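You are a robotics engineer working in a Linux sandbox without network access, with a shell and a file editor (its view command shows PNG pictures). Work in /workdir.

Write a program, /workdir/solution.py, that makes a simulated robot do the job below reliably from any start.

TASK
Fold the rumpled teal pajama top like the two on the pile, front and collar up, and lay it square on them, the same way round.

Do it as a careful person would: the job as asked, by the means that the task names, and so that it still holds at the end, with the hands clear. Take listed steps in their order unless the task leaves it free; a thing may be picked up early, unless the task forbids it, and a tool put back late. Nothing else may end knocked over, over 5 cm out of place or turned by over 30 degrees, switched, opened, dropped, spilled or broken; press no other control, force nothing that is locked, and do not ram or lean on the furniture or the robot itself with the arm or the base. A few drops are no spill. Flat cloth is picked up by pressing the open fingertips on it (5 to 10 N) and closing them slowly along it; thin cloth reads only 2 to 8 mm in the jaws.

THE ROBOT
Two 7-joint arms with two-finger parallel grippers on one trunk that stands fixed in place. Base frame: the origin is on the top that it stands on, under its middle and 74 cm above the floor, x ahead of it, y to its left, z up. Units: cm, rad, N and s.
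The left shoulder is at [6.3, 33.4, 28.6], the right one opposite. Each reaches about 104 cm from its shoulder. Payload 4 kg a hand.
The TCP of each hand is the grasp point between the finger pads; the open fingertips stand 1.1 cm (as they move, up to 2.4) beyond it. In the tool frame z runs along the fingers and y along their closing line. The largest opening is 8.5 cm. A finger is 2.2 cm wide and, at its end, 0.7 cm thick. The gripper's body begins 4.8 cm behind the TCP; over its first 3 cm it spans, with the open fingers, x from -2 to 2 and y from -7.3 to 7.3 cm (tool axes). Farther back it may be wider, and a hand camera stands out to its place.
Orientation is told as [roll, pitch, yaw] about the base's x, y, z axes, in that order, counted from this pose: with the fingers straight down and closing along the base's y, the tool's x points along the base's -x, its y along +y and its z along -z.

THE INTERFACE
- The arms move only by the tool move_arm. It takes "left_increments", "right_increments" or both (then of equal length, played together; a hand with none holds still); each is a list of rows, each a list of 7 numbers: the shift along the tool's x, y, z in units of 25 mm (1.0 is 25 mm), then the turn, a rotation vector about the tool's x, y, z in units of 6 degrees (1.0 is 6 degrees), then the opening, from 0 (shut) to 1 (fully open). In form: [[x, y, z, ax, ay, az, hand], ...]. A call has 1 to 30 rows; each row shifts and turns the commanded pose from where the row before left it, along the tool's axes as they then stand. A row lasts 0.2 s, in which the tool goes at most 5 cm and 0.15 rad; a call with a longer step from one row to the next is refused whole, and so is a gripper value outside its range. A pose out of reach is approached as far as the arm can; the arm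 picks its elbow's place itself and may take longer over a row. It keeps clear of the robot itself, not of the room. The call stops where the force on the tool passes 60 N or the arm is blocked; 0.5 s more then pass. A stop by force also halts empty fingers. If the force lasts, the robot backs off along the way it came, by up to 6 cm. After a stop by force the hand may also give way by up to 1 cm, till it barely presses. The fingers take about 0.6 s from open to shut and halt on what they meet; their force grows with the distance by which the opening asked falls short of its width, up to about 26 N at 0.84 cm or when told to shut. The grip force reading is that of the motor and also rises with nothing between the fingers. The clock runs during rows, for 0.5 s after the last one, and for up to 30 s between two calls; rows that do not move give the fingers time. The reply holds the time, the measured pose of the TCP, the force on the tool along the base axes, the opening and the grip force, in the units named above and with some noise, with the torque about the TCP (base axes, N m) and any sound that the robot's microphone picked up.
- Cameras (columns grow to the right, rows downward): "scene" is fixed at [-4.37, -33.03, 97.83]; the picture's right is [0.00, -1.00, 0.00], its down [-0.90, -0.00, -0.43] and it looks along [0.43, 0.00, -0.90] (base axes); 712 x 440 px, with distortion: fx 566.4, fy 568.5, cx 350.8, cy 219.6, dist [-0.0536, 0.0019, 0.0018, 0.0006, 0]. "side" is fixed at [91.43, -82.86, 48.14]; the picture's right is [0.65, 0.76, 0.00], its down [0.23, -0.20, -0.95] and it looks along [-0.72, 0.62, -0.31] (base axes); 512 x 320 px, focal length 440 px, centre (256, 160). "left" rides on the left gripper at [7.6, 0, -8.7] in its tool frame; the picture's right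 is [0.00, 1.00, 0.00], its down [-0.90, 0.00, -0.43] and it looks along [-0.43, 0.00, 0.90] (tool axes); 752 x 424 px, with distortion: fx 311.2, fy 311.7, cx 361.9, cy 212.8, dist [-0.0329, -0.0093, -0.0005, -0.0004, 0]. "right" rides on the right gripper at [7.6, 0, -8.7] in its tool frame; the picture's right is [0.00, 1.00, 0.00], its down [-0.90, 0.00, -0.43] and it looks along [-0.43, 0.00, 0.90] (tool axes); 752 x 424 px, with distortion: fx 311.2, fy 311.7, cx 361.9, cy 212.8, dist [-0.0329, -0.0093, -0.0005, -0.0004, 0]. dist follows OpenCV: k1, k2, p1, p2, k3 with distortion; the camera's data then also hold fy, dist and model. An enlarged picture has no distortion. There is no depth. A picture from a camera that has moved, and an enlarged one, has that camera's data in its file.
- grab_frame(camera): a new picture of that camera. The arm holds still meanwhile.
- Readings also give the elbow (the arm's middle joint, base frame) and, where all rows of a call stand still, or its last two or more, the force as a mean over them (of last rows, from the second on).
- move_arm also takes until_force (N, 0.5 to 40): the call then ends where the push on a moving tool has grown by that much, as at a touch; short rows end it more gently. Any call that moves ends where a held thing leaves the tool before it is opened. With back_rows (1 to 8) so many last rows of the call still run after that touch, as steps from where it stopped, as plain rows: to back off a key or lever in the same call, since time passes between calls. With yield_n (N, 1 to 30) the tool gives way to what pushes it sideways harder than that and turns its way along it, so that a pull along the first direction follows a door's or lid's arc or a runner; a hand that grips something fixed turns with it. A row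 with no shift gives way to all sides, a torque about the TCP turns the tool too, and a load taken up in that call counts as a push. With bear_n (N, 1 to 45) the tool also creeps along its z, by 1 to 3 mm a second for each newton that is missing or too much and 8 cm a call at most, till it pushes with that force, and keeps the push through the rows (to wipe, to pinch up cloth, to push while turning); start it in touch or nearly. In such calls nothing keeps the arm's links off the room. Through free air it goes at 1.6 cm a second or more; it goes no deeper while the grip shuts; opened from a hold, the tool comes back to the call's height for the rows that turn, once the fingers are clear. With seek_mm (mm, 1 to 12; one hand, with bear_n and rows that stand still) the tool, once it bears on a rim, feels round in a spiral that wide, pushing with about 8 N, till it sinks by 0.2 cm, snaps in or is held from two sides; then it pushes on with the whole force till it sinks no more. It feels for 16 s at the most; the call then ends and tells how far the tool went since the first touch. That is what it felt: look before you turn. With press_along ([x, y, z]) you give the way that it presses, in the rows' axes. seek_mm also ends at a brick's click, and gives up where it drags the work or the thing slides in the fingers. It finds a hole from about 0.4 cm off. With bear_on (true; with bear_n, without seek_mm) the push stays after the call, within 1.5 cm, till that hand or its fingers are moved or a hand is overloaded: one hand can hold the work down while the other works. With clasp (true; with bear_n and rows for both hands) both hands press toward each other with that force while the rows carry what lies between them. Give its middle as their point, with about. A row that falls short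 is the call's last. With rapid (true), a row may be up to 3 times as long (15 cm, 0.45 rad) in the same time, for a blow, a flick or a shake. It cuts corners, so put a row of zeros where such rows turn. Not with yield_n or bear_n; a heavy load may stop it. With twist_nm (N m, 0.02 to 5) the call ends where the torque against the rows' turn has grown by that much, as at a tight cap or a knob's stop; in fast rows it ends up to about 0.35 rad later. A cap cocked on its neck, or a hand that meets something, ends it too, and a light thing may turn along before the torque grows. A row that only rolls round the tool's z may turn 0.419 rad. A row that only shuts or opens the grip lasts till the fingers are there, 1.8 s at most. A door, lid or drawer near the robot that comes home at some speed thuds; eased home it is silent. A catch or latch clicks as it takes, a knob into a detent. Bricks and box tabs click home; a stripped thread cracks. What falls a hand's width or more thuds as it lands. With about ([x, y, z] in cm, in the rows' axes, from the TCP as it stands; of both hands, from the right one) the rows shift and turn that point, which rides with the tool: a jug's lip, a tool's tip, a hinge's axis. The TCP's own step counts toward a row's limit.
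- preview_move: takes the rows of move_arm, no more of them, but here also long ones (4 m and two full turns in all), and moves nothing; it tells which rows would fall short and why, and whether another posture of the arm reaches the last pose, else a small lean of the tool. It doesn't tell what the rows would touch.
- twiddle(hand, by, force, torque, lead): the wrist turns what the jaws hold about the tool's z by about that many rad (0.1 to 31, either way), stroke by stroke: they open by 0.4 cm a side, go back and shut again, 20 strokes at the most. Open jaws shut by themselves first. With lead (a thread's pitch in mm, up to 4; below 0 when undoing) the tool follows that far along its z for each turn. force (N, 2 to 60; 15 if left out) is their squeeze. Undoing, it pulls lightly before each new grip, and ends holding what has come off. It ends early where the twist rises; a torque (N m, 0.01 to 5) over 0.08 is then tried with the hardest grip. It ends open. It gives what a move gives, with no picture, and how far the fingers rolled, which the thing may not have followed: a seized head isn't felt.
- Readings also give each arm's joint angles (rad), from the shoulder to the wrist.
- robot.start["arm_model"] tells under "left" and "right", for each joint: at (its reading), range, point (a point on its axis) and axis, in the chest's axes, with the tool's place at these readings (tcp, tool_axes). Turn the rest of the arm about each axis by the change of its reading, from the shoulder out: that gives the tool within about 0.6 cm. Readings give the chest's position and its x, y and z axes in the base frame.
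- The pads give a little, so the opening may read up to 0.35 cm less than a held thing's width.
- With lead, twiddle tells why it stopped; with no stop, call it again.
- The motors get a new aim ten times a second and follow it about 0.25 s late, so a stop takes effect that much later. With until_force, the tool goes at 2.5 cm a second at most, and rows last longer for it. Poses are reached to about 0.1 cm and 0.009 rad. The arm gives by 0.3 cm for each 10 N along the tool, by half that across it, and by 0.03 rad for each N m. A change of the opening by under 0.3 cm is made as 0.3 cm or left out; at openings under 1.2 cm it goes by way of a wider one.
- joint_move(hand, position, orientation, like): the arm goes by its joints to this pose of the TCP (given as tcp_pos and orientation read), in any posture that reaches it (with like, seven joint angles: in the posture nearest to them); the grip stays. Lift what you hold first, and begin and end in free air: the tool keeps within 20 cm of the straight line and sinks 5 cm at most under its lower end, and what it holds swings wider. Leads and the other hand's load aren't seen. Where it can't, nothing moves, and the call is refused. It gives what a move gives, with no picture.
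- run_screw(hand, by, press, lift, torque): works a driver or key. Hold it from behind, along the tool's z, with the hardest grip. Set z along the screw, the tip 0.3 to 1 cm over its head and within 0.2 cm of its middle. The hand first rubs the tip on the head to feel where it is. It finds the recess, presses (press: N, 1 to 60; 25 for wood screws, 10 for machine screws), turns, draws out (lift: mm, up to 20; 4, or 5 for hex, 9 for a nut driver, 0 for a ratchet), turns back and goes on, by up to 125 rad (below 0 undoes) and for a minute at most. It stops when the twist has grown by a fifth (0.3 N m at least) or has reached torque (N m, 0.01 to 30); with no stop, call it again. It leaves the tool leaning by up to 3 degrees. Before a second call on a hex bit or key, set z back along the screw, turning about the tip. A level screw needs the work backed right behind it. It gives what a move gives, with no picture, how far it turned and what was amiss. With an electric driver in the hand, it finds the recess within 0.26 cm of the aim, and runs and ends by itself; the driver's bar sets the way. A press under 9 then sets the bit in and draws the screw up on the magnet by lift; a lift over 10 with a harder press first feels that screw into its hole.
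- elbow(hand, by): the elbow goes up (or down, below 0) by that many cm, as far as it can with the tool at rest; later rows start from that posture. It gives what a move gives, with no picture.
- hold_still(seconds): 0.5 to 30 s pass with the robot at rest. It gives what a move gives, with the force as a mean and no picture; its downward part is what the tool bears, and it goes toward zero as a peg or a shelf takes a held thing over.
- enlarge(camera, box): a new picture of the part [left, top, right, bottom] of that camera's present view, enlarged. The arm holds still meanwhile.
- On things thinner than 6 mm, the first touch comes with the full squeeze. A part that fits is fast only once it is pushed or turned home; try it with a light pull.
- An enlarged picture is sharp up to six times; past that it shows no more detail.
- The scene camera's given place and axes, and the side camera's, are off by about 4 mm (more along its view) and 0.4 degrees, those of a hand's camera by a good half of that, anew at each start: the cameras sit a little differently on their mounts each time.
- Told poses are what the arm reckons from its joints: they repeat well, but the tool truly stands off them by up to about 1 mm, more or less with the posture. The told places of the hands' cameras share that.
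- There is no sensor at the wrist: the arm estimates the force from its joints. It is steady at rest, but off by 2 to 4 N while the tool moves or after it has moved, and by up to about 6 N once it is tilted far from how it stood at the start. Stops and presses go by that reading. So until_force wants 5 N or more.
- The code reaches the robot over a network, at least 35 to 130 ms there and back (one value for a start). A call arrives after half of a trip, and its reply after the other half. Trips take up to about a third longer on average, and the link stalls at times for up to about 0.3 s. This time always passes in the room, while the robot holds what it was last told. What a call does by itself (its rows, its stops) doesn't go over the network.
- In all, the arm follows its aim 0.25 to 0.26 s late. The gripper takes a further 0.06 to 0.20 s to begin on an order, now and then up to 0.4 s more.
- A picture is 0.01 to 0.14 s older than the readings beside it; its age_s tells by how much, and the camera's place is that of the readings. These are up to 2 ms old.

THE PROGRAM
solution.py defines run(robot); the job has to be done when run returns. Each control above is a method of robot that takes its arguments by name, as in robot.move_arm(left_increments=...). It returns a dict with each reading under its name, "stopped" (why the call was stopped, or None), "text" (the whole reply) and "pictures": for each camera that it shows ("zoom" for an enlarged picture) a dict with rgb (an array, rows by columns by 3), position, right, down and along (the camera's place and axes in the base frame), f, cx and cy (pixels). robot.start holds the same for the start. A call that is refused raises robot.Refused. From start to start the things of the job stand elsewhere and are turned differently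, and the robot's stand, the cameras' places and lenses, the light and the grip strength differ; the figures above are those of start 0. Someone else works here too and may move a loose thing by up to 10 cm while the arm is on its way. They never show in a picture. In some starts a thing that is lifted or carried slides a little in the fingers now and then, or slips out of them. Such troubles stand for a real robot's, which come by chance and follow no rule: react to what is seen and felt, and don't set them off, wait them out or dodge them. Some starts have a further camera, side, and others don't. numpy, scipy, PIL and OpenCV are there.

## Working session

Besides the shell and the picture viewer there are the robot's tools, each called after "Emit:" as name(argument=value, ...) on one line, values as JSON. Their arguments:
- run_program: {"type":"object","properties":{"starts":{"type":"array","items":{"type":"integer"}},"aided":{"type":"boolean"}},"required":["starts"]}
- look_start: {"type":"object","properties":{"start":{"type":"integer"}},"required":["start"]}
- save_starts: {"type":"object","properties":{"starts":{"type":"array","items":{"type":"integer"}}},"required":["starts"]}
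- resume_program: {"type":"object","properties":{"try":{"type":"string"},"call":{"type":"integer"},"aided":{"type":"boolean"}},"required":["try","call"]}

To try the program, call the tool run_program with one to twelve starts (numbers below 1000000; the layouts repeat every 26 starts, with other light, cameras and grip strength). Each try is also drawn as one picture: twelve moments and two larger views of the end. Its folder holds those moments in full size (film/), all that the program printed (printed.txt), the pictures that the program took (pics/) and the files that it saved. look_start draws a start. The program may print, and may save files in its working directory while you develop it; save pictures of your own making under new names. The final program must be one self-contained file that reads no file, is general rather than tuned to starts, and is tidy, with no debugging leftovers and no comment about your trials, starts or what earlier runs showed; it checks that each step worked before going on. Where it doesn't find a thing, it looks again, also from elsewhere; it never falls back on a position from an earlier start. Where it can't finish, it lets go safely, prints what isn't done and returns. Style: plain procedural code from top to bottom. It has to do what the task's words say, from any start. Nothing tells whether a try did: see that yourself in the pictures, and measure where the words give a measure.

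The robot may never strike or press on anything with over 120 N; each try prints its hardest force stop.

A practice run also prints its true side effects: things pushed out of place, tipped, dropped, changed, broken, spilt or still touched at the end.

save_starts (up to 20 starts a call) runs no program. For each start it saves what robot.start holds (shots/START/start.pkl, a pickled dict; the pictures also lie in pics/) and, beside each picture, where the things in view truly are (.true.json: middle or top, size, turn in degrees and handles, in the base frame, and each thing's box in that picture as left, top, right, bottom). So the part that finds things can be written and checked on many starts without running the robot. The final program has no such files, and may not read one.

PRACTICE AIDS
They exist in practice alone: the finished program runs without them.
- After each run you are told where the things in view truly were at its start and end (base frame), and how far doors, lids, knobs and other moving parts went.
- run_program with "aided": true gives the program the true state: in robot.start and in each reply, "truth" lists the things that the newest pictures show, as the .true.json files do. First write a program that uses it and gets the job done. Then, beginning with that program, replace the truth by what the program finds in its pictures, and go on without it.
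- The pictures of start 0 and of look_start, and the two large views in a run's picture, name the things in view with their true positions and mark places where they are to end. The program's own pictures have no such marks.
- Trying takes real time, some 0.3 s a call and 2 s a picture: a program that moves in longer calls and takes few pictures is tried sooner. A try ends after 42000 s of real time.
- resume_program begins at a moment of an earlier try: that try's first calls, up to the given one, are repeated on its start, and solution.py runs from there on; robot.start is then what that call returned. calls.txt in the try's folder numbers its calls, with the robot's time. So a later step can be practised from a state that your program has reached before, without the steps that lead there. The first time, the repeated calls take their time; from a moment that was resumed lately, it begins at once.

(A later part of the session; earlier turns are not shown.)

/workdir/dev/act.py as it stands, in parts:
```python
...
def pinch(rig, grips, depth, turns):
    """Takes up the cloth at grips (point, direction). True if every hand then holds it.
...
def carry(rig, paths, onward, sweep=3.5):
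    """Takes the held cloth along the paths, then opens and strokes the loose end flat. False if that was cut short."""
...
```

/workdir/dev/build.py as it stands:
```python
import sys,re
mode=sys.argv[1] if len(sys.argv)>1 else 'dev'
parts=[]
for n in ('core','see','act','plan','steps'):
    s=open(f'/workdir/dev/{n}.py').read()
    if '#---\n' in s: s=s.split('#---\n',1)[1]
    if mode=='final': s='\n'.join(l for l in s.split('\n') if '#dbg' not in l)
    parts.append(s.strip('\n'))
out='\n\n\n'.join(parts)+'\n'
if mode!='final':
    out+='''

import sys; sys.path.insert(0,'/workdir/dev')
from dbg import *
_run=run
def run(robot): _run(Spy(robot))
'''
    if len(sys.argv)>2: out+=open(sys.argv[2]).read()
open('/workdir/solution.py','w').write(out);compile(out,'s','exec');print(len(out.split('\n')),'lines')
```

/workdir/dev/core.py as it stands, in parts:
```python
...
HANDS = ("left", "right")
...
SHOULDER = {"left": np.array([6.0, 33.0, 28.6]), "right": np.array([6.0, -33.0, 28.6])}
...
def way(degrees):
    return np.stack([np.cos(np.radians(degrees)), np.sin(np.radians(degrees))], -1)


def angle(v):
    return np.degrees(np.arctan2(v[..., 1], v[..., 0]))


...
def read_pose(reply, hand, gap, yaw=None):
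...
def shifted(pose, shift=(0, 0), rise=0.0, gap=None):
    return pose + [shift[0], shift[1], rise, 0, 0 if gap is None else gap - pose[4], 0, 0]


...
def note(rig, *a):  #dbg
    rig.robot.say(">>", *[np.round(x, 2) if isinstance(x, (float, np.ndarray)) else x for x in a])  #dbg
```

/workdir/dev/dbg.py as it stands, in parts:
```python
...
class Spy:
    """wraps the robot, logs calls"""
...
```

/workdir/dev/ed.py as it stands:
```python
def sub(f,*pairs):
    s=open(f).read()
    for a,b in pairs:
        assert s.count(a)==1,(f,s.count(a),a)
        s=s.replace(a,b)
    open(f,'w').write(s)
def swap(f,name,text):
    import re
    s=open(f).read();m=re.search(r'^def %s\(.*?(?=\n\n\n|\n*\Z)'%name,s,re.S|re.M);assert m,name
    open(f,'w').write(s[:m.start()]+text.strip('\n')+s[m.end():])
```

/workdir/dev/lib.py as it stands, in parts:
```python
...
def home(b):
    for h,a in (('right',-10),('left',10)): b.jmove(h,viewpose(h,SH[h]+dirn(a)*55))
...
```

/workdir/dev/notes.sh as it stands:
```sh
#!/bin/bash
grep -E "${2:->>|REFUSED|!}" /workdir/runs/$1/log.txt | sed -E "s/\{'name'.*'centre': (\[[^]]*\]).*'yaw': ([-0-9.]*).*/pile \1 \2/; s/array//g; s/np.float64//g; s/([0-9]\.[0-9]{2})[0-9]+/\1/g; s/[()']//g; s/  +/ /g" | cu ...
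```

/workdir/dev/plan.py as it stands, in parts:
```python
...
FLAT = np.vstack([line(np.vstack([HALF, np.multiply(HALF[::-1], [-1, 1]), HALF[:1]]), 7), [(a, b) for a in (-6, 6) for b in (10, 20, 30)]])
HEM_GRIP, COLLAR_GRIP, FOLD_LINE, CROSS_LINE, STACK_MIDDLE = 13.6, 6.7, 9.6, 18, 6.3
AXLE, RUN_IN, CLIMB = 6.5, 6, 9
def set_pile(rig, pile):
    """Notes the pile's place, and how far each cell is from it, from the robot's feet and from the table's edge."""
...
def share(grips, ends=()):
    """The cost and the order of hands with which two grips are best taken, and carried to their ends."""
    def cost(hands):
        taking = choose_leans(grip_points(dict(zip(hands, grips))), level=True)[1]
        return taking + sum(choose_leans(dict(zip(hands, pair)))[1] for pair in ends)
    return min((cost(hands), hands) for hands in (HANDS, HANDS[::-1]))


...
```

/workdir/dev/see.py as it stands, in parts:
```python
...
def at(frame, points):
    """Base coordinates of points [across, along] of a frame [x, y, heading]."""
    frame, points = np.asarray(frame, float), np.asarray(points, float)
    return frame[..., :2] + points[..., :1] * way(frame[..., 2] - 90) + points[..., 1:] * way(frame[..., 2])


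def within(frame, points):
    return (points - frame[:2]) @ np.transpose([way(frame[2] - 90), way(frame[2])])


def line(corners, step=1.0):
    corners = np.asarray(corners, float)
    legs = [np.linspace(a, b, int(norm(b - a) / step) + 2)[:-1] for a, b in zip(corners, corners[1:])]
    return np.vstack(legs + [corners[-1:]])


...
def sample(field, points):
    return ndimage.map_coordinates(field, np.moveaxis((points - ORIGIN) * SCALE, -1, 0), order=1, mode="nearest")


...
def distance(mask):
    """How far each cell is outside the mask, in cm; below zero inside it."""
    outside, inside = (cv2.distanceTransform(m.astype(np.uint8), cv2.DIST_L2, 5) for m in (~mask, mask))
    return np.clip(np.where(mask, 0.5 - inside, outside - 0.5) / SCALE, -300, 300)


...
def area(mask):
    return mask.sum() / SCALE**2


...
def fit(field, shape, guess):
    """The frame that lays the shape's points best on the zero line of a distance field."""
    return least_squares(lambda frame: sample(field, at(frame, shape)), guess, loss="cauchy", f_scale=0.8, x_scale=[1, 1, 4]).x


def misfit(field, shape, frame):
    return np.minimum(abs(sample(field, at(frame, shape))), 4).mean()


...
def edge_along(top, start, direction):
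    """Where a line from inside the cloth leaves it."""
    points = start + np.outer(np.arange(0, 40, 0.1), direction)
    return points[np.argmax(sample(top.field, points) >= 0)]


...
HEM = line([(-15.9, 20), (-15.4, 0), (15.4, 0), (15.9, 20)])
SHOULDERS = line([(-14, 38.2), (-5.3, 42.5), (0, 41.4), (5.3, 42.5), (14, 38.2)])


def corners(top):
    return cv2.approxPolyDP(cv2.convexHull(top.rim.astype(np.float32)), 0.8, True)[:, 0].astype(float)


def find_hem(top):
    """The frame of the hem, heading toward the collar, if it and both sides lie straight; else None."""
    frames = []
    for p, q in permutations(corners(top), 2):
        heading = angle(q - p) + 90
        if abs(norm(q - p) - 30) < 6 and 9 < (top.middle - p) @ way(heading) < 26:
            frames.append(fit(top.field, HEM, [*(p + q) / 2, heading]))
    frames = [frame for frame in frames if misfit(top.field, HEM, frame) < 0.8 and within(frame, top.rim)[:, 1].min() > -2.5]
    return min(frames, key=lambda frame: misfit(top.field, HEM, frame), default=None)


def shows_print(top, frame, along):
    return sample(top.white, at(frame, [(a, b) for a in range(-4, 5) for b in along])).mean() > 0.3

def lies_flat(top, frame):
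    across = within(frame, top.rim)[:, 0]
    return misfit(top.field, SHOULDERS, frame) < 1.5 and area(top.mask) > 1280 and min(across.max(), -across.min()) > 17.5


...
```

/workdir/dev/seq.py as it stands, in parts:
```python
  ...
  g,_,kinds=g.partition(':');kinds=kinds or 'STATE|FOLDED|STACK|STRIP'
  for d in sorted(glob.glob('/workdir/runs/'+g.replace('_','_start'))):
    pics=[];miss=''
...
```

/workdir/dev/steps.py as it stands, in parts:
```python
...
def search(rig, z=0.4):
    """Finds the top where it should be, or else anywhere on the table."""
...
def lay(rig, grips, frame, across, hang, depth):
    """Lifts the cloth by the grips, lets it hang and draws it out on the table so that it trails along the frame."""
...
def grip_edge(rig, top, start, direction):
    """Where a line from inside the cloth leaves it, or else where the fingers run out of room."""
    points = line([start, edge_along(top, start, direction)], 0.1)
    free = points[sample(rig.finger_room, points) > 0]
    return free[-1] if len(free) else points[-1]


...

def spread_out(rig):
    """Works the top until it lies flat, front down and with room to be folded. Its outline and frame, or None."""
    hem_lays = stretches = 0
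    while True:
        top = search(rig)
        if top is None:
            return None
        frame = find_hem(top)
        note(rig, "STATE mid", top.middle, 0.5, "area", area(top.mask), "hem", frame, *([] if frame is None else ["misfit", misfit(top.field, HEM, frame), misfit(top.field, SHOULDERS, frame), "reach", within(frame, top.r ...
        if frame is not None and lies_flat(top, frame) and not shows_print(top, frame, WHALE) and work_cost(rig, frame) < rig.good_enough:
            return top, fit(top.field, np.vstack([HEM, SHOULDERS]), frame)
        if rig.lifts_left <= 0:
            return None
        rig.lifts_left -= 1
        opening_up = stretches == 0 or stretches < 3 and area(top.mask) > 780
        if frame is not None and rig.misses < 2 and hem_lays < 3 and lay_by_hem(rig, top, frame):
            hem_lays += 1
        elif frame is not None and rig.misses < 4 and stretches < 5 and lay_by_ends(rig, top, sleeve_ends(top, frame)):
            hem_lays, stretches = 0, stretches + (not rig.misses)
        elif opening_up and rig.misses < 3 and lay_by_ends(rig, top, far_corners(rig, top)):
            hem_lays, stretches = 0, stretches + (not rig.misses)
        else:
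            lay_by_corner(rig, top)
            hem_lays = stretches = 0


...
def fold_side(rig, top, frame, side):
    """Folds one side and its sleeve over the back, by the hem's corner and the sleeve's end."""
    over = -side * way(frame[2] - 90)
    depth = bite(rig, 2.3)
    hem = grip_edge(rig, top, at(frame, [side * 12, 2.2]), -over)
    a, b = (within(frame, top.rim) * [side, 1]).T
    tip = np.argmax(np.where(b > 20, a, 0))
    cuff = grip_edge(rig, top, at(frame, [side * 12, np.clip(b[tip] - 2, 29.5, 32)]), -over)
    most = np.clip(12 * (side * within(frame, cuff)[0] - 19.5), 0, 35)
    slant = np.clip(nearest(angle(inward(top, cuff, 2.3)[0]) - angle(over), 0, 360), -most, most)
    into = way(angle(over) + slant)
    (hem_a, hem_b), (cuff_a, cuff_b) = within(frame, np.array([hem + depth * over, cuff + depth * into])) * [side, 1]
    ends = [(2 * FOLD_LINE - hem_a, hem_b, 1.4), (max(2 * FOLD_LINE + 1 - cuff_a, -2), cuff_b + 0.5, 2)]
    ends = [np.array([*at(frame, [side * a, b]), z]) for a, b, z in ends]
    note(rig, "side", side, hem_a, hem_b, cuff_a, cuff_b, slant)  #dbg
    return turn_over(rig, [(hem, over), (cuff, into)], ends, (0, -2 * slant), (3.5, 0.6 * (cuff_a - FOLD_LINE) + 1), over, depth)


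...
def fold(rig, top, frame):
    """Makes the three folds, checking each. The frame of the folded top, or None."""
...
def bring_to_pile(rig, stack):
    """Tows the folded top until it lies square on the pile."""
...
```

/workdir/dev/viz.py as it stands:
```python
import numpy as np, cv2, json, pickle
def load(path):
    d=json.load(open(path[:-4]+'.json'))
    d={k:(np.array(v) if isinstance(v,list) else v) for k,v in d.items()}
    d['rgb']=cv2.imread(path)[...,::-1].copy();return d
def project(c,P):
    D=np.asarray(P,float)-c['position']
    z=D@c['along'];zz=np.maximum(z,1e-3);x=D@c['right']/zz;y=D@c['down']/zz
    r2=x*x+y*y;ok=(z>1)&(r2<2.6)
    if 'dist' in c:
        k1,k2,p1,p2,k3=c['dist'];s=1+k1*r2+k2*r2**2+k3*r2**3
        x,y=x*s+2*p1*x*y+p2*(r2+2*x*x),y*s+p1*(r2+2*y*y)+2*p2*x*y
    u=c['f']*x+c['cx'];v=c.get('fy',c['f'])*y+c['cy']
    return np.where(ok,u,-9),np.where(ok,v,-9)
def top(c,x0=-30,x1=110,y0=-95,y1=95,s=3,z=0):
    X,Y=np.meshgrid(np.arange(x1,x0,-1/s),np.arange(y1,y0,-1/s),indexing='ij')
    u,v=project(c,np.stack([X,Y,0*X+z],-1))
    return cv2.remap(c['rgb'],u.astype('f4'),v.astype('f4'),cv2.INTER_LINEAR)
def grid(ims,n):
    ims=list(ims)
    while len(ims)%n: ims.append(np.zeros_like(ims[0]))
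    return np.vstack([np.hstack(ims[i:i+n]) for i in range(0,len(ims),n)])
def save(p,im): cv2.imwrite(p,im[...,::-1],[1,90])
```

View /tmp/a.jpg

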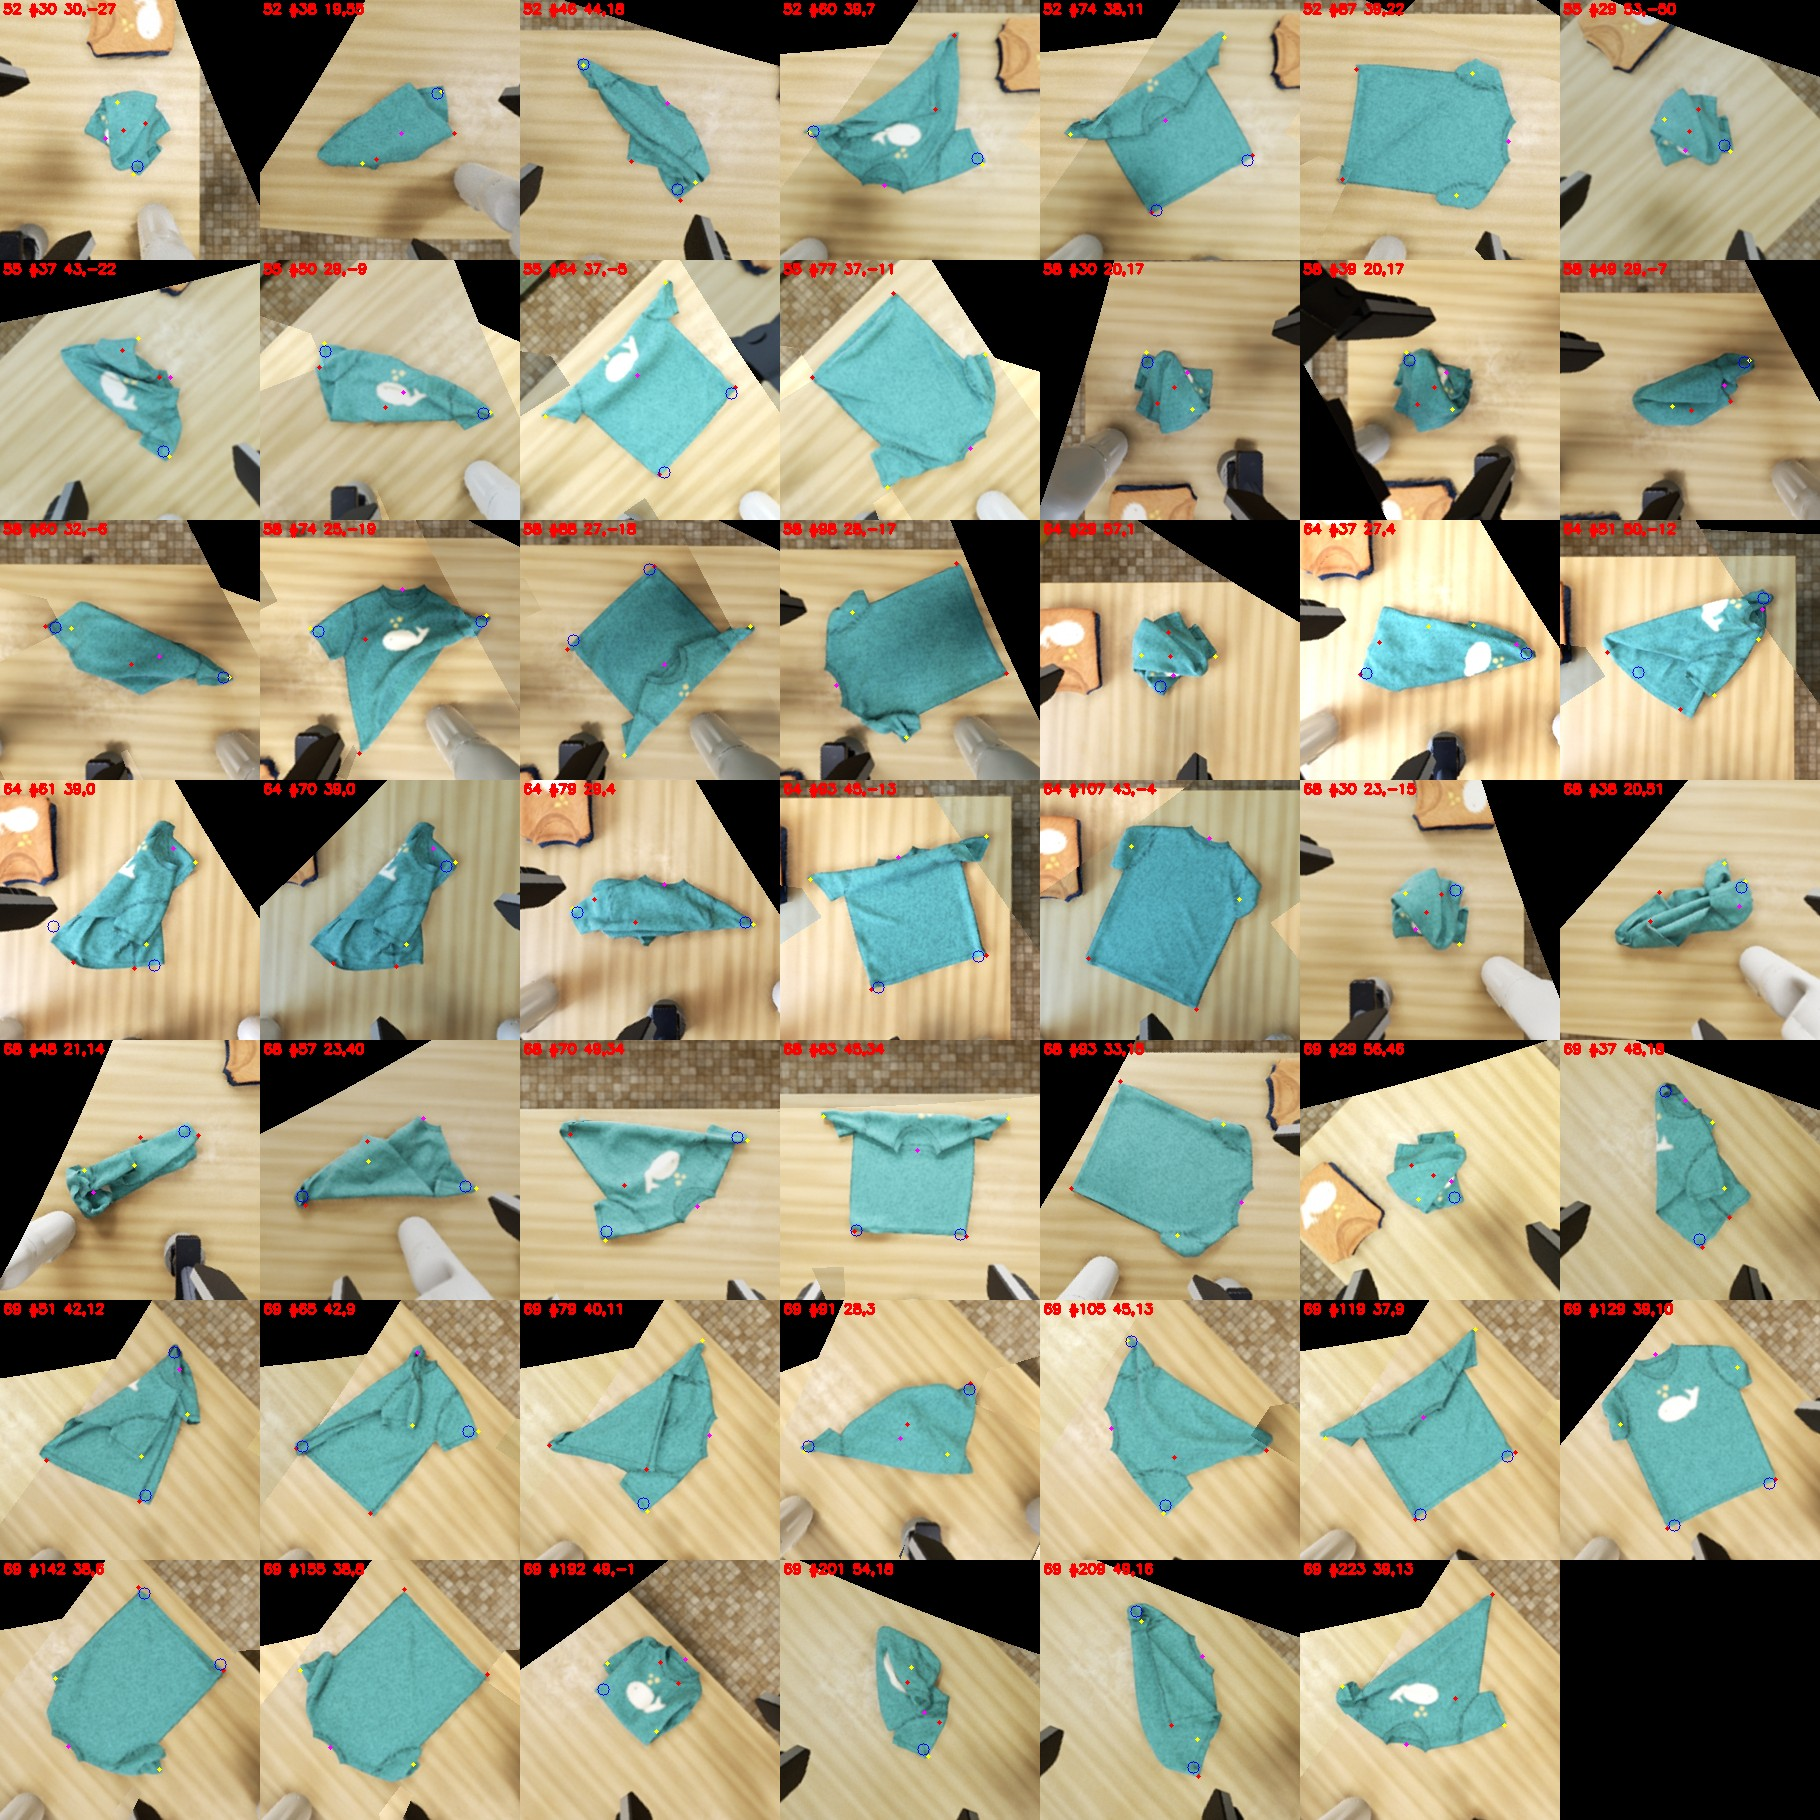

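```bash
cd /workdir/dev; python3 -c "
import pickle;w=pickle.load(open('worlds.pkl','rb'));print({k:v[1].round(1) for k,v in w.items()})"; sed -n 84,92p ../runs/023_start52/calls.txt | cut -c1-150; ./notes.sh 023_start52 '>> (lay|STATE)' | tail -3; grep -n "pic" ../runs/023_start52/log.txt | cut -c1-30 | tail -14
cat > x1.py <<'E'
def mkrig(robot,layout):
    spy=Spy(robot)
    T,F=pickle.load(open('/workdir/dev/worlds.pkl','rb'))[layout]
    rig=SimpleNamespace(robot=spy,reply=robot.start,misses=0,lifts_left=10,released=[],avoided=[],good_enough=4,table=T,pose={h:read_pose(robot.start,h,robot.start[h+"_finger_gap"]) for h in HANDS})
    set_pile(rig,F);return rig
def state(rig):
    top=search(rig);frame=find_hem(top)
    note(rig,"STATE mid",top.middle,0.5,"area",area(top.mask),"hem",frame,*([] if frame is None else ["misfit",misfit(top.field,HEM,frame),misfit(top.field,SHOULDERS,frame),"reach",within(frame,top.rim)[:,0].min(),within(frame,top.rim)[:,0].max()]))
    return top,frame
def run(robot):
    rig=mkrig(robot,0);rig.expected=np.array([39.,22])
    top,frame=state(rig);home=frame.copy()
    for A,stretch in ((12.5,1.0),(15.5,1.0),(8.5,1.0),(12.5,1.03)):
        edges=[edge_along(top,at(frame,[a,30]),way(frame[2])) for a in (-A,A)]
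        grips=[(e,-way(frame[2])) for e in edges]
        hands=share(grips)[1]
        b=np.mean(within(frame,np.array(edges))[:,1])-2.3
        place=np.array([*at(home,[0,b]),home[2]+180])
        lay(rig,dict(zip(hands,grips)),place,dict(zip(hands,(A*stretch,-A*stretch))),b+4,2.3)
        top,frame=state(rig)
E
python3 build.py dev x1.py
```

```text
{0: array([ 57.7, -26.4,  91. ]), 10: array([ 52.7, -21.4,  91. ]), 1: array([ 84.2, -30.9, 136. ]), 2: array([ 45.3,   1. , 136. ]), 14: array([ 52.4,   1. , 136. ]), 5: array([ 59.5,  -6.1, 136. ]), 4: array([ 56.4,  27.7, 181. ]), 23: array([ 46.4,  27.7, 181. ]), 24: array([ 26.4,  27.7, 181. ]), 15: array([ 37.9,  70.1, 226. ]), 25: array([ 27.3,  45.3, 226. ]), 6: array([-12.7,  21.4, -89. ])}
84 275.9 s grab_frame
85 279.5 s joint_move
86 280.6 s move_arm
87 280.7 s grab_frame
88 284.8 s joint_move
89 290.8 s joint_move
90 292.7 s move_arm
91 293.7 s move_arm
92 297.3 s move_arm
>> STATE mid [37.99 10.56] 0.5 area 1069.22 hem [23.53 2.64 29.53] misfit 0.21 2.54 reach -24.41 24.53 print False work 3.64
>> lay {left: [16.91, 14.52 ], right: [30.05, -9.28]} [ 40.2 39.4 -95.5] [-13.87, 13.87] 43 turn [-125.03 -125.03]
>> STATE mid [38.62 22.27] 0.5 area 1374.33 hem [ 41.26 42.91 261.94] misfit 0.38 0.24 reach -20.9 18.22 print False work 1.86
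119:#60 pic p12 left [[63.7, -
144:#70 pic p13 right [[31.3, 
151:#74 pic p14 left [[31.3, -
178:#84 pic p15 left [[26.0, 4
183:#87 pic p16 left [[26.0, 4
205:#96 pic p17 left [[38.4, 4
227:#105 pic p18 left [[38.8, 
249:#114 pic p19 right [[38.7,
257:#118 pic p20 left [[38.7, 
278:#128 pic p21 right [[54.8,
286:#132 pic p22 left [[54.8, 
303:#140 pic p23 right [[55.3,
309:#143 pic p24 right [[55.3,
316:#146 pic p25 right [[55.3,
1188 lines
```

Emit:
resume_program(try="023_start52", call=87, aided=true)

```text
start 52: the program ran to its end; ended at 464 s after 66 calls; force stops 0; side effects: none; picture: runs/024_start52/film.png
truly, at the start (base frame, cm): teal pajama top middle [30.4, -25.7, 2.2], its own corners (two of the hem, then the upper outer ends) [[31.8, -31.1, 0.3], [29.9, -25.2, 0.2], [37.1, -23.6, 0.1], [18.3, -28.0, 0.2]], the middle of its top edge [27.8, -20.6, 0.2], 22% lying open; folded pajama top middle [57.7, -26.4, 3.1], turned 1.0 degrees; folded pajama top middle [57.6, -25.6, 1.0], turned -1.0 degrees
truly, at the end (base frame, cm): teal pajama top middle [37.3, 21.1, 0.4], its own corners (two of the hem, then the upper outer ends) [[24.2, 45.3, 1.0], [54.7, 41.9, 1.4], [53.0, 10.3, 1.3], [20.5, 12.0, 0.1]], the middle of its top edge [35.1, 1.2, 0.3], 93% lying open
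```

```bash
cd /workdir/dev; python3 seq.py 3 520 32 '024_52:STATE'; ./notes.sh 024_start52
```

```text
>> STATE mid [38.58 22.23] 0.5 area 1374.33 hem [ 41.15 42.83 262.28] misfit 0.37 0.23 reach -20.77 18.52
>> lay {right: [48.24, 2.11], left: [23.56, 6.16]} [ 36.22 6.42 442.28] [12.5, -12.5] 40.75 turn [0. 0.]
>> STATE mid [37.94 24.23] 0.5 area 1442.11 hem [ 40.28 45.77 264.27] misfit 0.37 1.36 reach -20.01 19.73
>> lay {right: [51.70, 4.41], left: [20.90, 7.91]} [ 36.12 5.67 442.28] [15.5, -15.5] 41.5 turn [-1.98 -1.98]
>> STATE mid [37.98 22.01] 0.5 area 1444.22 hem [ 40.34 43.5 263.9 ] misfit 0.28 0.83 reach -22.11 21.51
>> lay {right: [44.32, 0.73], left: [27.48 , 3.13]} [ 35.85 3.69 442.28] [8.5, -8.5] 43.5 turn [-1.62 -1.62]
>> STATE mid [38.29 23.35] 0.5 area 1353.89 hem [ 40.66 44.4 263.73] misfit 0.25 1.22 reach -17.5 17.4
>> lay {right: [48.62, 2.37 ], left: [23.85 , 5.90]} [ 36.02 4.98 442.28] [12.87, -12.87] 42.2 turn [-1.45 -1.45]
>> STATE mid [37.91 22.56] 0.5 area 1426.78 hem [ 40.51 43.82 263.02] misfit 0.35 0.84 reach -21.1 19.72
```

View /tmp/a.jpg

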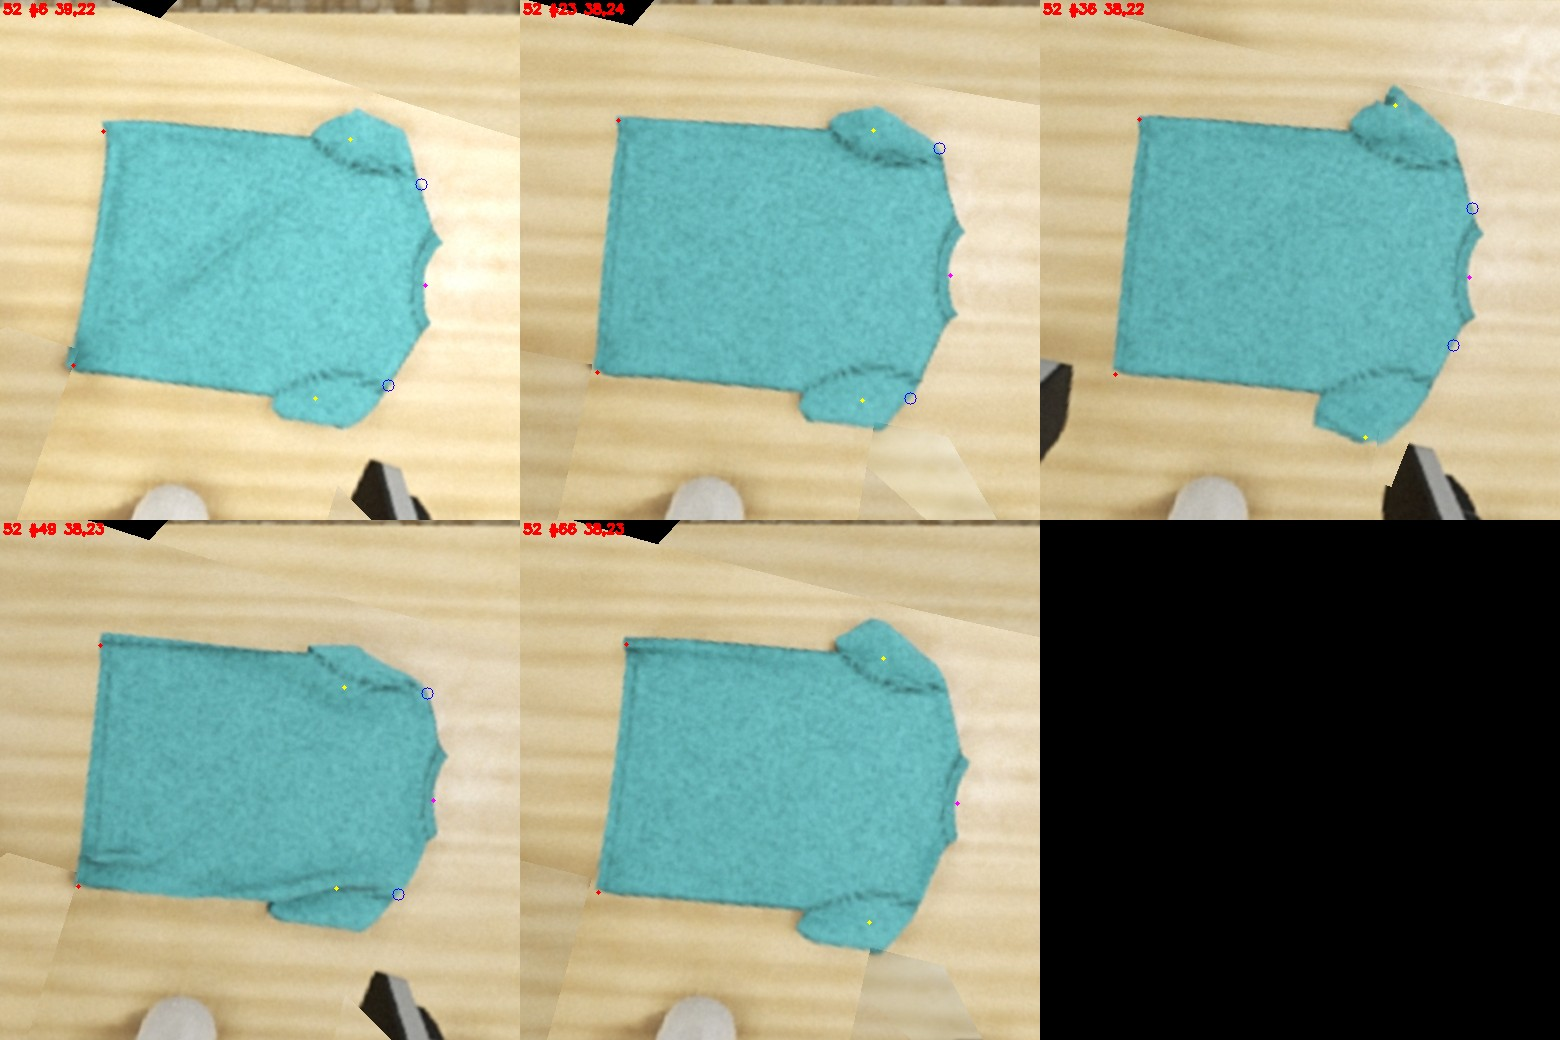

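```bash
cd /workdir/dev; sed -n '1,/^def run/p' x1.py | head -n -1 > xh.py; cat >> xh.py <<'E'
def counter():
    n=int(open('/tmp/count').read());open('/tmp/count','w').write(str(n+1));return n
E
cat xh.py > x1.py; cat >> x1.py <<'E'
def tug(rig,top,frame,steps):
    ahead=way(frame[2]);grips=[];sides=(1,-1)
    for s in sides:
        a=np.arange(12,21.1,0.25);pts=at(frame,np.column_stack([s*a,45.07-0.485*a]))
        off=sample(top.field,pts);off=off-off[:4].mean()
        A=max(a[np.argmax(np.append(off,9)>1.0)-1]-1.5,12.5)
        grips.append((edge_along(top,at(frame,[s*A,31]),ahead),-way(frame[2]-s*15)))
        note(rig,'tug',s,A)
    hands=share(grips)[1]
    if not pinch(rig,dict(zip(hands,grips)),2.3,dict.fromkeys(hands,0)): return
    paths={h:[shifted(rig.pose[h],b*ahead+s*a*way(frame[2]-90),z)[:5] for a,b,z in steps] for h,s in zip(hands,sides)}
    carry(rig,paths,{h:way(frame[2]-s*30) for h,s in zip(hands,sides)})
def run(robot):
    v=counter()
    rig=mkrig(robot,0);rig.expected=np.array([39.,22])
    top,frame=state(rig)
    steps=[[(0,-2,7),(0,-5,13),(0,-1,6),(0,2,1)],[(0,0,7),(0,0,13),(-3.5,-2,5),(-4,-3,1.5),(0,2,1)],[(0,0,7),(0,2,13),(0,-4,4),(0,-5,1.5),(0,4,1)]][v]
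    for _ in range(2):
        tug(rig,top,fit(top.field,np.vstack([HEM,SHOULDERS]),frame),steps)
        top,frame=state(rig)
E
python3 build.py dev x1.py; echo 0 > /tmp/count; chmod 666 /tmp/count
```

```text
1199 lines
```

Emit:
resume_program(try="023_start52", call=87, aided=true)

```text
start 52: the program ran to its end; ended at 375 s after 38 calls; force stops 0; side effects: none; picture: runs/025_start52/film.png
truly, at the start (base frame, cm): teal pajama top middle [30.4, -25.7, 2.2], its own corners (two of the hem, then the upper outer ends) [[31.8, -31.1, 0.3], [29.9, -25.2, 0.2], [37.1, -23.6, 0.1], [18.3, -28.0, 0.2]], the middle of its top edge [27.8, -20.6, 0.2], 22% lying open; folded pajama top middle [57.7, -26.4, 3.1], turned 1.0 degrees; folded pajama top middle [57.6, -25.6, 1.0], turned -1.0 degrees
truly, at the end (base frame, cm): teal pajama top middle [37.8, 19.1, 0.4], its own corners (two of the hem, then the upper outer ends) [[25.7, 42.6, 0.9], [55.5, 39.5, 0.2], [58.8, 6.6, 1.2], [15.0, 10.4, 0.2]], the middle of its top edge [35.8, 0.4, 0.2], 94% lying open
```

Emit:
resume_program(try="023_start52", call=87, aided=true)

```text
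start 52: the program ran to its end; ended at 361 s after 32 calls; force stops 0; side effects: none; picture: runs/026_start52/film.png
truly, at the start (base frame, cm): teal pajama top middle [30.4, -25.7, 2.2], its own corners (two of the hem, then the upper outer ends) [[31.8, -31.1, 0.3], [29.9, -25.2, 0.2], [37.1, -23.6, 0.1], [18.3, -28.0, 0.2]], the middle of its top edge [27.8, -20.6, 0.2], 22% lying open; folded pajama top middle [57.7, -26.4, 3.1], turned 1.0 degrees; folded pajama top middle [57.6, -25.6, 1.0], turned -1.0 degrees
truly, at the end (base frame, cm): teal pajama top middle [40.1, 15.9, 0.8], its own corners (two of the hem, then the upper outer ends) [[29.0, 38.2, 0.9], [58.2, 32.9, 0.2], [55.9, -0.2, 1.2], [25.4, 13.7, 0.5]], the middle of its top edge [36.9, 2.2, 0.2], 74% lying open
```

Emit:
resume_program(try="023_start52", call=87, aided=true)

```text
start 52: the program ran to its end; ended at 349 s after 28 calls; force stops 0; side effects: none; picture: runs/027_start52/film.png
truly, at the start (base frame, cm): teal pajama top middle [30.4, -25.7, 2.2], its own corners (two of the hem, then the upper outer ends) [[31.8, -31.1, 0.3], [29.9, -25.2, 0.2], [37.1, -23.6, 0.1], [18.3, -28.0, 0.2]], the middle of its top edge [27.8, -20.6, 0.2], 22% lying open; folded pajama top middle [57.7, -26.4, 3.1], turned 1.0 degrees; folded pajama top middle [57.6, -25.6, 1.0], turned -1.0 degrees
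truly, at the end (base frame, cm): teal pajama top middle [37.4, 12.6, 0.8], its own corners (two of the hem, then the upper outer ends) [[24.7, 33.3, 0.9], [54.5, 29.4, 0.2], [58.3, -0.3, 0.7], [22.7, 11.9, 1.3]], the middle of its top edge [36.3, -0.2, 0.2], 70% lying open
```

```bash
cd /workdir/dev; cat /tmp/count; python3 seq.py 3 400 30 '02[567]_52:STATE'; for r in 025 026 027; do ./notes.sh ${r}_start52; done
```

```text
3>> STATE mid [38.61 22.28] 0.5 area 1374.11 hem [ 41.23 42.92 262.06] misfit 0.39 0.22 reach -20.82 18.4
>> tug 1 17.25
>> tug -1 18.5
>> STATE mid [38.44 21.44] 0.5 area 1429.11 hem [ 41.08 42.49 262.36] misfit 0.39 0.27 reach -23.37 20.35
>> tug 1 19.25
>> tug -1 19.5
>> STATE mid [38.32 20.54] 0.5 area 1448.0 hem [ 41.31 41.67 261.73] misfit 0.43 0.25 reach -24.47 22.81
>> STATE mid [38.62 22.24] 0.5 area 1374.78 hem [ 41.21 42.83 262.22] misfit 0.39 0.21 reach -20.79 18.5
>> tug 1 19.5
>> tug -1 18.5
>> STATE mid [41.45 18.73] 0.5 area 1102.89 hem [ 44.17 35.69 258.16] misfit 0.24 4.0 reach -20.47 17.33
>> tug 1 19.5
>> tug -1 19.5
>> MISS [0.0, 0.29]
>> FAILED PINCH
>> STATE mid [41.41 18.87] 0.5 area 1095.78 hem [ 44.16 35.67 258.04] misfit 0.24 4.0 reach -21.17 17.14
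>> STATE mid [38.58 22.27] 0.5 area 1372.67 hem [ 41.18 42.85 262.15] misfit 0.38 0.23 reach -20.57 18.47
>> tug 1 19.5
>> tug -1 18.5
>> STATE mid [38.29 15.69] 0.5 area 1036.89 hem [ 40.18 31.72 260.55] misfit 0.23 4.0 reach -23.94 18.26
>> tug 1 19.5
>> tug -1 19.5
>> MISS [0.0, 0.31]
>> FAILED PINCH
>> STATE mid [38.03 15.86] 0.5 area 1056.22 hem [ 39.81 32.01 260.66] misfit 0.28 3.51 reach -24.67 18.55
```

View /tmp/a.jpg

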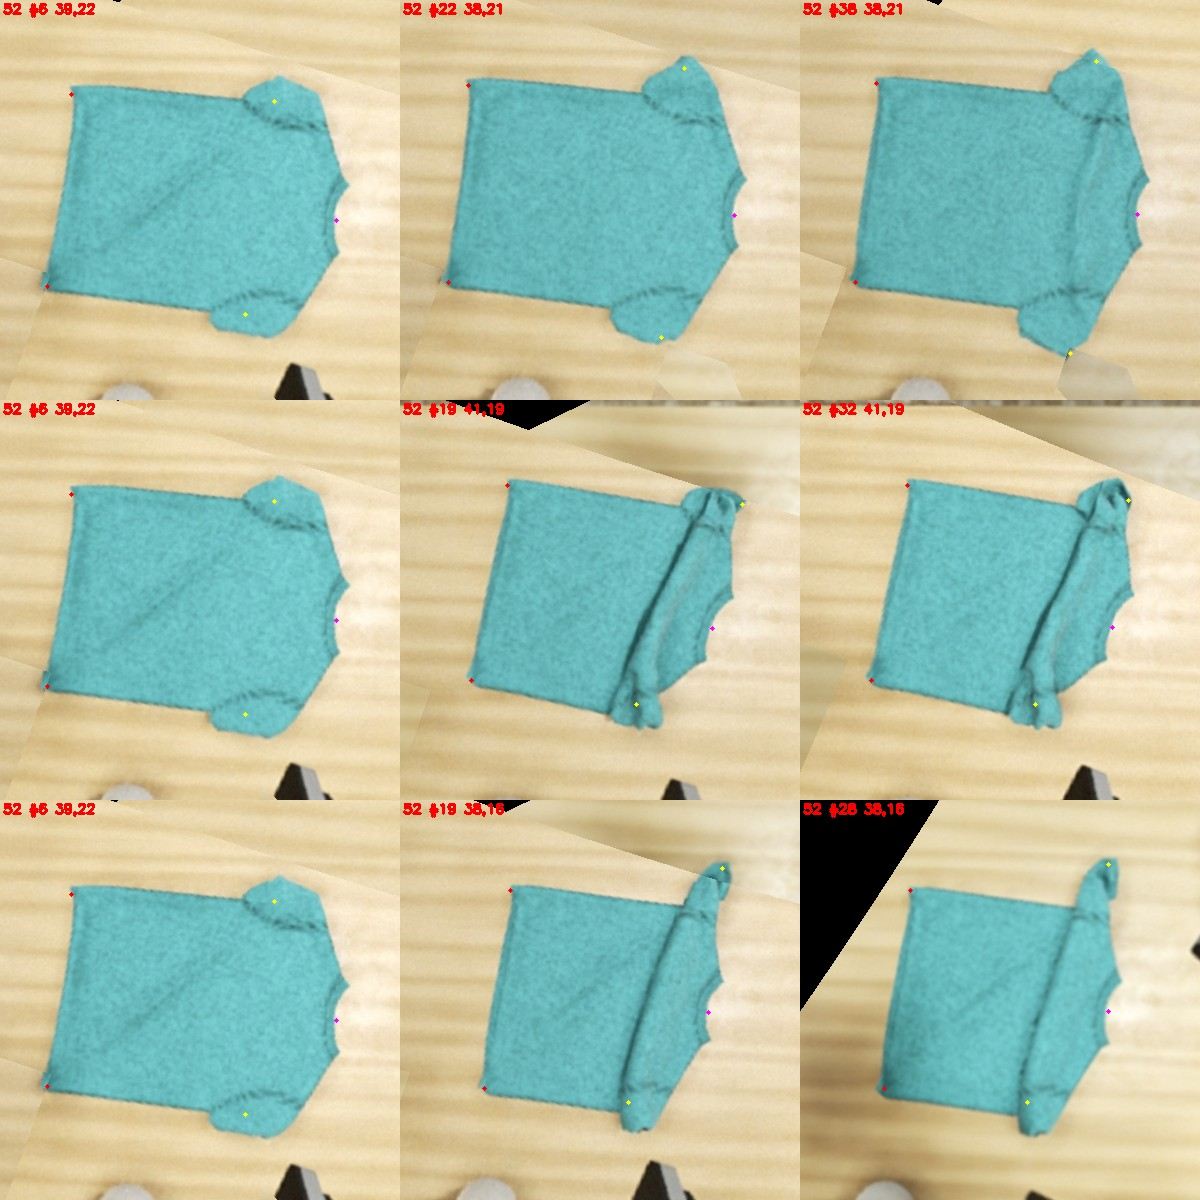

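```bash
cd /workdir/dev; cat > /tmp/e.py <<'E'
from ed import *
sub('see.py',
('SHOULDERS = line([(-14, 38.2), (-5.3, 42.5), (0, 41.4), (5.3, 42.5), (14, 38.2)])',
 'SHOULDERS = line([(-14, 38.2), (-5.3, 42.5), (0, 41.4), (5.3, 42.5), (14, 38.2)])\nSLEEVE_TOP = line([(12, 39.2), (21, 34.9)], 0.25)'))
swap('see.py','find_hem','''
def find_hem(top):
    """The frame of the hem, heading toward the collar, if it and both sides lie straight; else None."""
    frames = []
    for p, q in permutations(corners(top), 2):
        heading = angle(q - p) + 90
        if abs(norm(q - p) - 30) < 6 and 9 < (top.middle - p) @ way(heading) < 26:
            frames.append(fit(top.field, HEM, [*(p + q) / 2, heading]))
    seen = distance(top.mask)
    frames = [frame for frame in frames if misfit(seen, HEM, frame) < (0.9 if area(top.mask) > 950 else 0.45) and within(frame, top.rim)[:, 1].min() > -2.5]
    return min(frames, key=lambda frame: misfit(seen, HEM, frame), default=None)
''')
swap('see.py','lies_flat','''
def flat_frame(top, hem):
    """The frame of the top if its body lies flat from the corners of the hem to the shoulders; else None."""
    frame = fit(top.field, np.vstack([HEM, SHOULDERS]), hem)
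    hem_corners = sample(top.field, at(frame, [(-15, 0.4), (15, 0.4)])).max()
    flat = max(misfit(top.field, shape, frame) for shape in (HEM, SHOULDERS)) < 1.1 and hem_corners < 2 and area(top.mask) > 1230
    return frame if flat else None


def shorter_sleeve(top, frame):
    across = within(frame, top.rim)[:, 0]
    return min(across.max(), -across.min())
''')
sub('steps.py',('''def spread_out(rig):''','''def free_sleeves(rig, top, frame):
    """Lifts the chest by the sleeves' upper edges, so that their tucked ends drop out, and draws it flat again. False if they can't be taken."""
    ahead, grips = way(frame[2]), []
    for side in (1, -1):
        off = sample(top.field, at(frame, SLEEVE_TOP * [side, 1]))
        straight = SLEEVE_TOP[np.cumprod(off < off[0] + 1).sum() - 1, 0]
        grips.append((grip_edge(rig, top, at(frame, [side * np.clip(straight - 1.5, 13, 19), 31]), ahead), -way(frame[2] - side * 15)))
    cost, hands = share(grips)
    if cost > 4 or not pinch(rig, dict(zip(hands, grips)), 2.3, dict.fromkeys(hands, 0)):
        return False
    paths = {hand: [shifted(rig.pose[hand], b * ahead, z)[:5] for b, z in ((-2, 6), (-6, 11.5), (-1, 5.5), (2, 1))] for hand in hands}
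    carry(rig, paths, {hand: way(frame[2] - side * 30) for hand, side in zip(hands, (1, -1))})
    return True


def spread_out(rig):'''),
('cuff_b + 0.5, 2)]','cuff_b + 0.5, 1.5)]'),('cuff_a, -2)','cuff_a, -2.5)'))
sub('plan.py',('13.6, 6.7, 9.6, 18, 6.3','13.6, 6.7, 9.5, 18.3, 6.5'))
E
PYTHONPATH=. python3 /tmp/e.py; cat xh.py > x1.py; cat >> x1.py <<'E'
def side_pic(rig,name,p):
    hand=min(HANDS,key=lambda h:norm(SHOULDER[h][:2]-p[:2]))
    import viz
    if 'side' in CAM:
        u,v=viz.project(CAM['side'],np.array([*p[:2],4.]))
        cv2.imwrite(name+'.jpg',rig.robot._r.enlarge(camera='side',box=[int(np.clip(u-100,0,310)),int(np.clip(v-60,0,199)),int(np.clip(u+100,200,511)),int(np.clip(v+60,120,319))])['pictures']['zoom']['rgb'][...,::-1])
def run(robot):
    global CAM
    CAM={'side':{k:np.array(x) if isinstance(x,list) else x for k,x in robot.grab_frame(camera='side')['pictures']['side'].items()}}
    rig=mkrig(robot,0);rig.expected=np.array([39.,22])
    top,frame=state(rig)
    for _ in range(3):
        frame=flat_frame(top,frame)
        if shorter_sleeve(top,frame)>21.5: break
        free_sleeves(rig,top,frame)
        top,frame=state(rig)
    stack=fold(rig,top,flat_frame(top,frame))
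    side_pic(rig,'s1',stack)
    bring_to_pile(rig,stack)
    side_pic(rig,'s2',rig.pile)
E
python3 build.py dev x1.py
```

```text
1224 lines
```

Emit:
resume_program(try="023_start52", call=87, aided=true)

```text
start 52: the program crashed; ended at 315 s after 16 calls; force stops 0; side effects: none; picture: runs/028_start52/film.png
truly, at the start (base frame, cm): teal pajama top middle [30.4, -25.7, 2.2], its own corners (two of the hem, then the upper outer ends) [[31.8, -31.1, 0.3], [29.9, -25.2, 0.2], [37.1, -23.6, 0.1], [18.3, -28.0, 0.2]], the middle of its top edge [27.8, -20.6, 0.2], 22% lying open; folded pajama top middle [57.7, -26.4, 3.1], turned 1.0 degrees; folded pajama top middle [57.6, -25.6, 1.0], turned -1.0 degrees
truly, at the end (base frame, cm): teal pajama top middle [37.8, 20.6, 0.7], its own corners (two of the hem, then the upper outer ends) [[24.8, 43.2, 0.9], [54.9, 40.8, 0.2], [54.8, 8.5, 0.1], [22.4, 13.9, 0.1]], the middle of its top edge [35.7, 7.0, 0.6], 81% lying open
Traceback (most recent call last):
  File "solution.py", line 1217, in run
    if shorter_sleeve(top,frame)>21.5: break
       ~~~~~~~~~~~~~~^^^^^^^^^^^
  File "solution.py", line 480, in shorter_sleeve
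    across = within(frame, top.rim)[:, 0]
             ~~~~~~^^^^^^^^^^^^^^^^
  File "solution.py", line 236, in within
    return (points - frame[:2]) @ np.transpose([way(frame[2] - 90), way(frame[2])])
                     ~~~~~^^^^
TypeError: 'NoneType' object is not subscriptable
```

```bash
cd /workdir/dev; python3 seq.py 4 400 30 '028_52'; ./notes.sh 028_start52; grep pic ../runs/028_start52/log.txt | sed -E 's/(#[0-9]+).*(open.*)/\1 \2/' | tr '\n' ' '; cat > addside.py <<'E'
import sys,glob,cv2,numpy as np
a=cv2.imread('/tmp/a.jpg');fs=[f for g in sys.argv[1:] for f in sorted(glob.glob('/workdir/runs/'+g.replace('_','_start')+'/s?.jpg'))]
W=400;n=a.shape[1]//W;ims=[cv2.resize(cv2.imread(f),(W,240),interpolation=cv2.INTER_AREA) for f in fs]
for i in range(0,len(ims),n):
    row=np.zeros((240,a.shape[1],3),'u1');r=np.hstack(ims[i:i+n]);row[:,:r.shape[1]]=r;a=np.vstack([a,row])
cv2.imwrite('/tmp/a.jpg',a)
E
python3 addside.py 028_52
```

```text
>> STATE mid [38.62 22.27] 0.5 area 1374.11 hem [ 41.27 42.9 261.98] misfit 0.38 0.23 reach -20.82 18.45
>> STATE mid [39.07 23.49] 0.5 area 1229.0 hem [ 40.5 42.22 263.26] misfit 0.31 3.28 reach -21.03 18.48
#3 open 0.9 top 3.0 #6 open 0.9 top 3.0 #15 open 0.81 top 3.8 
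```

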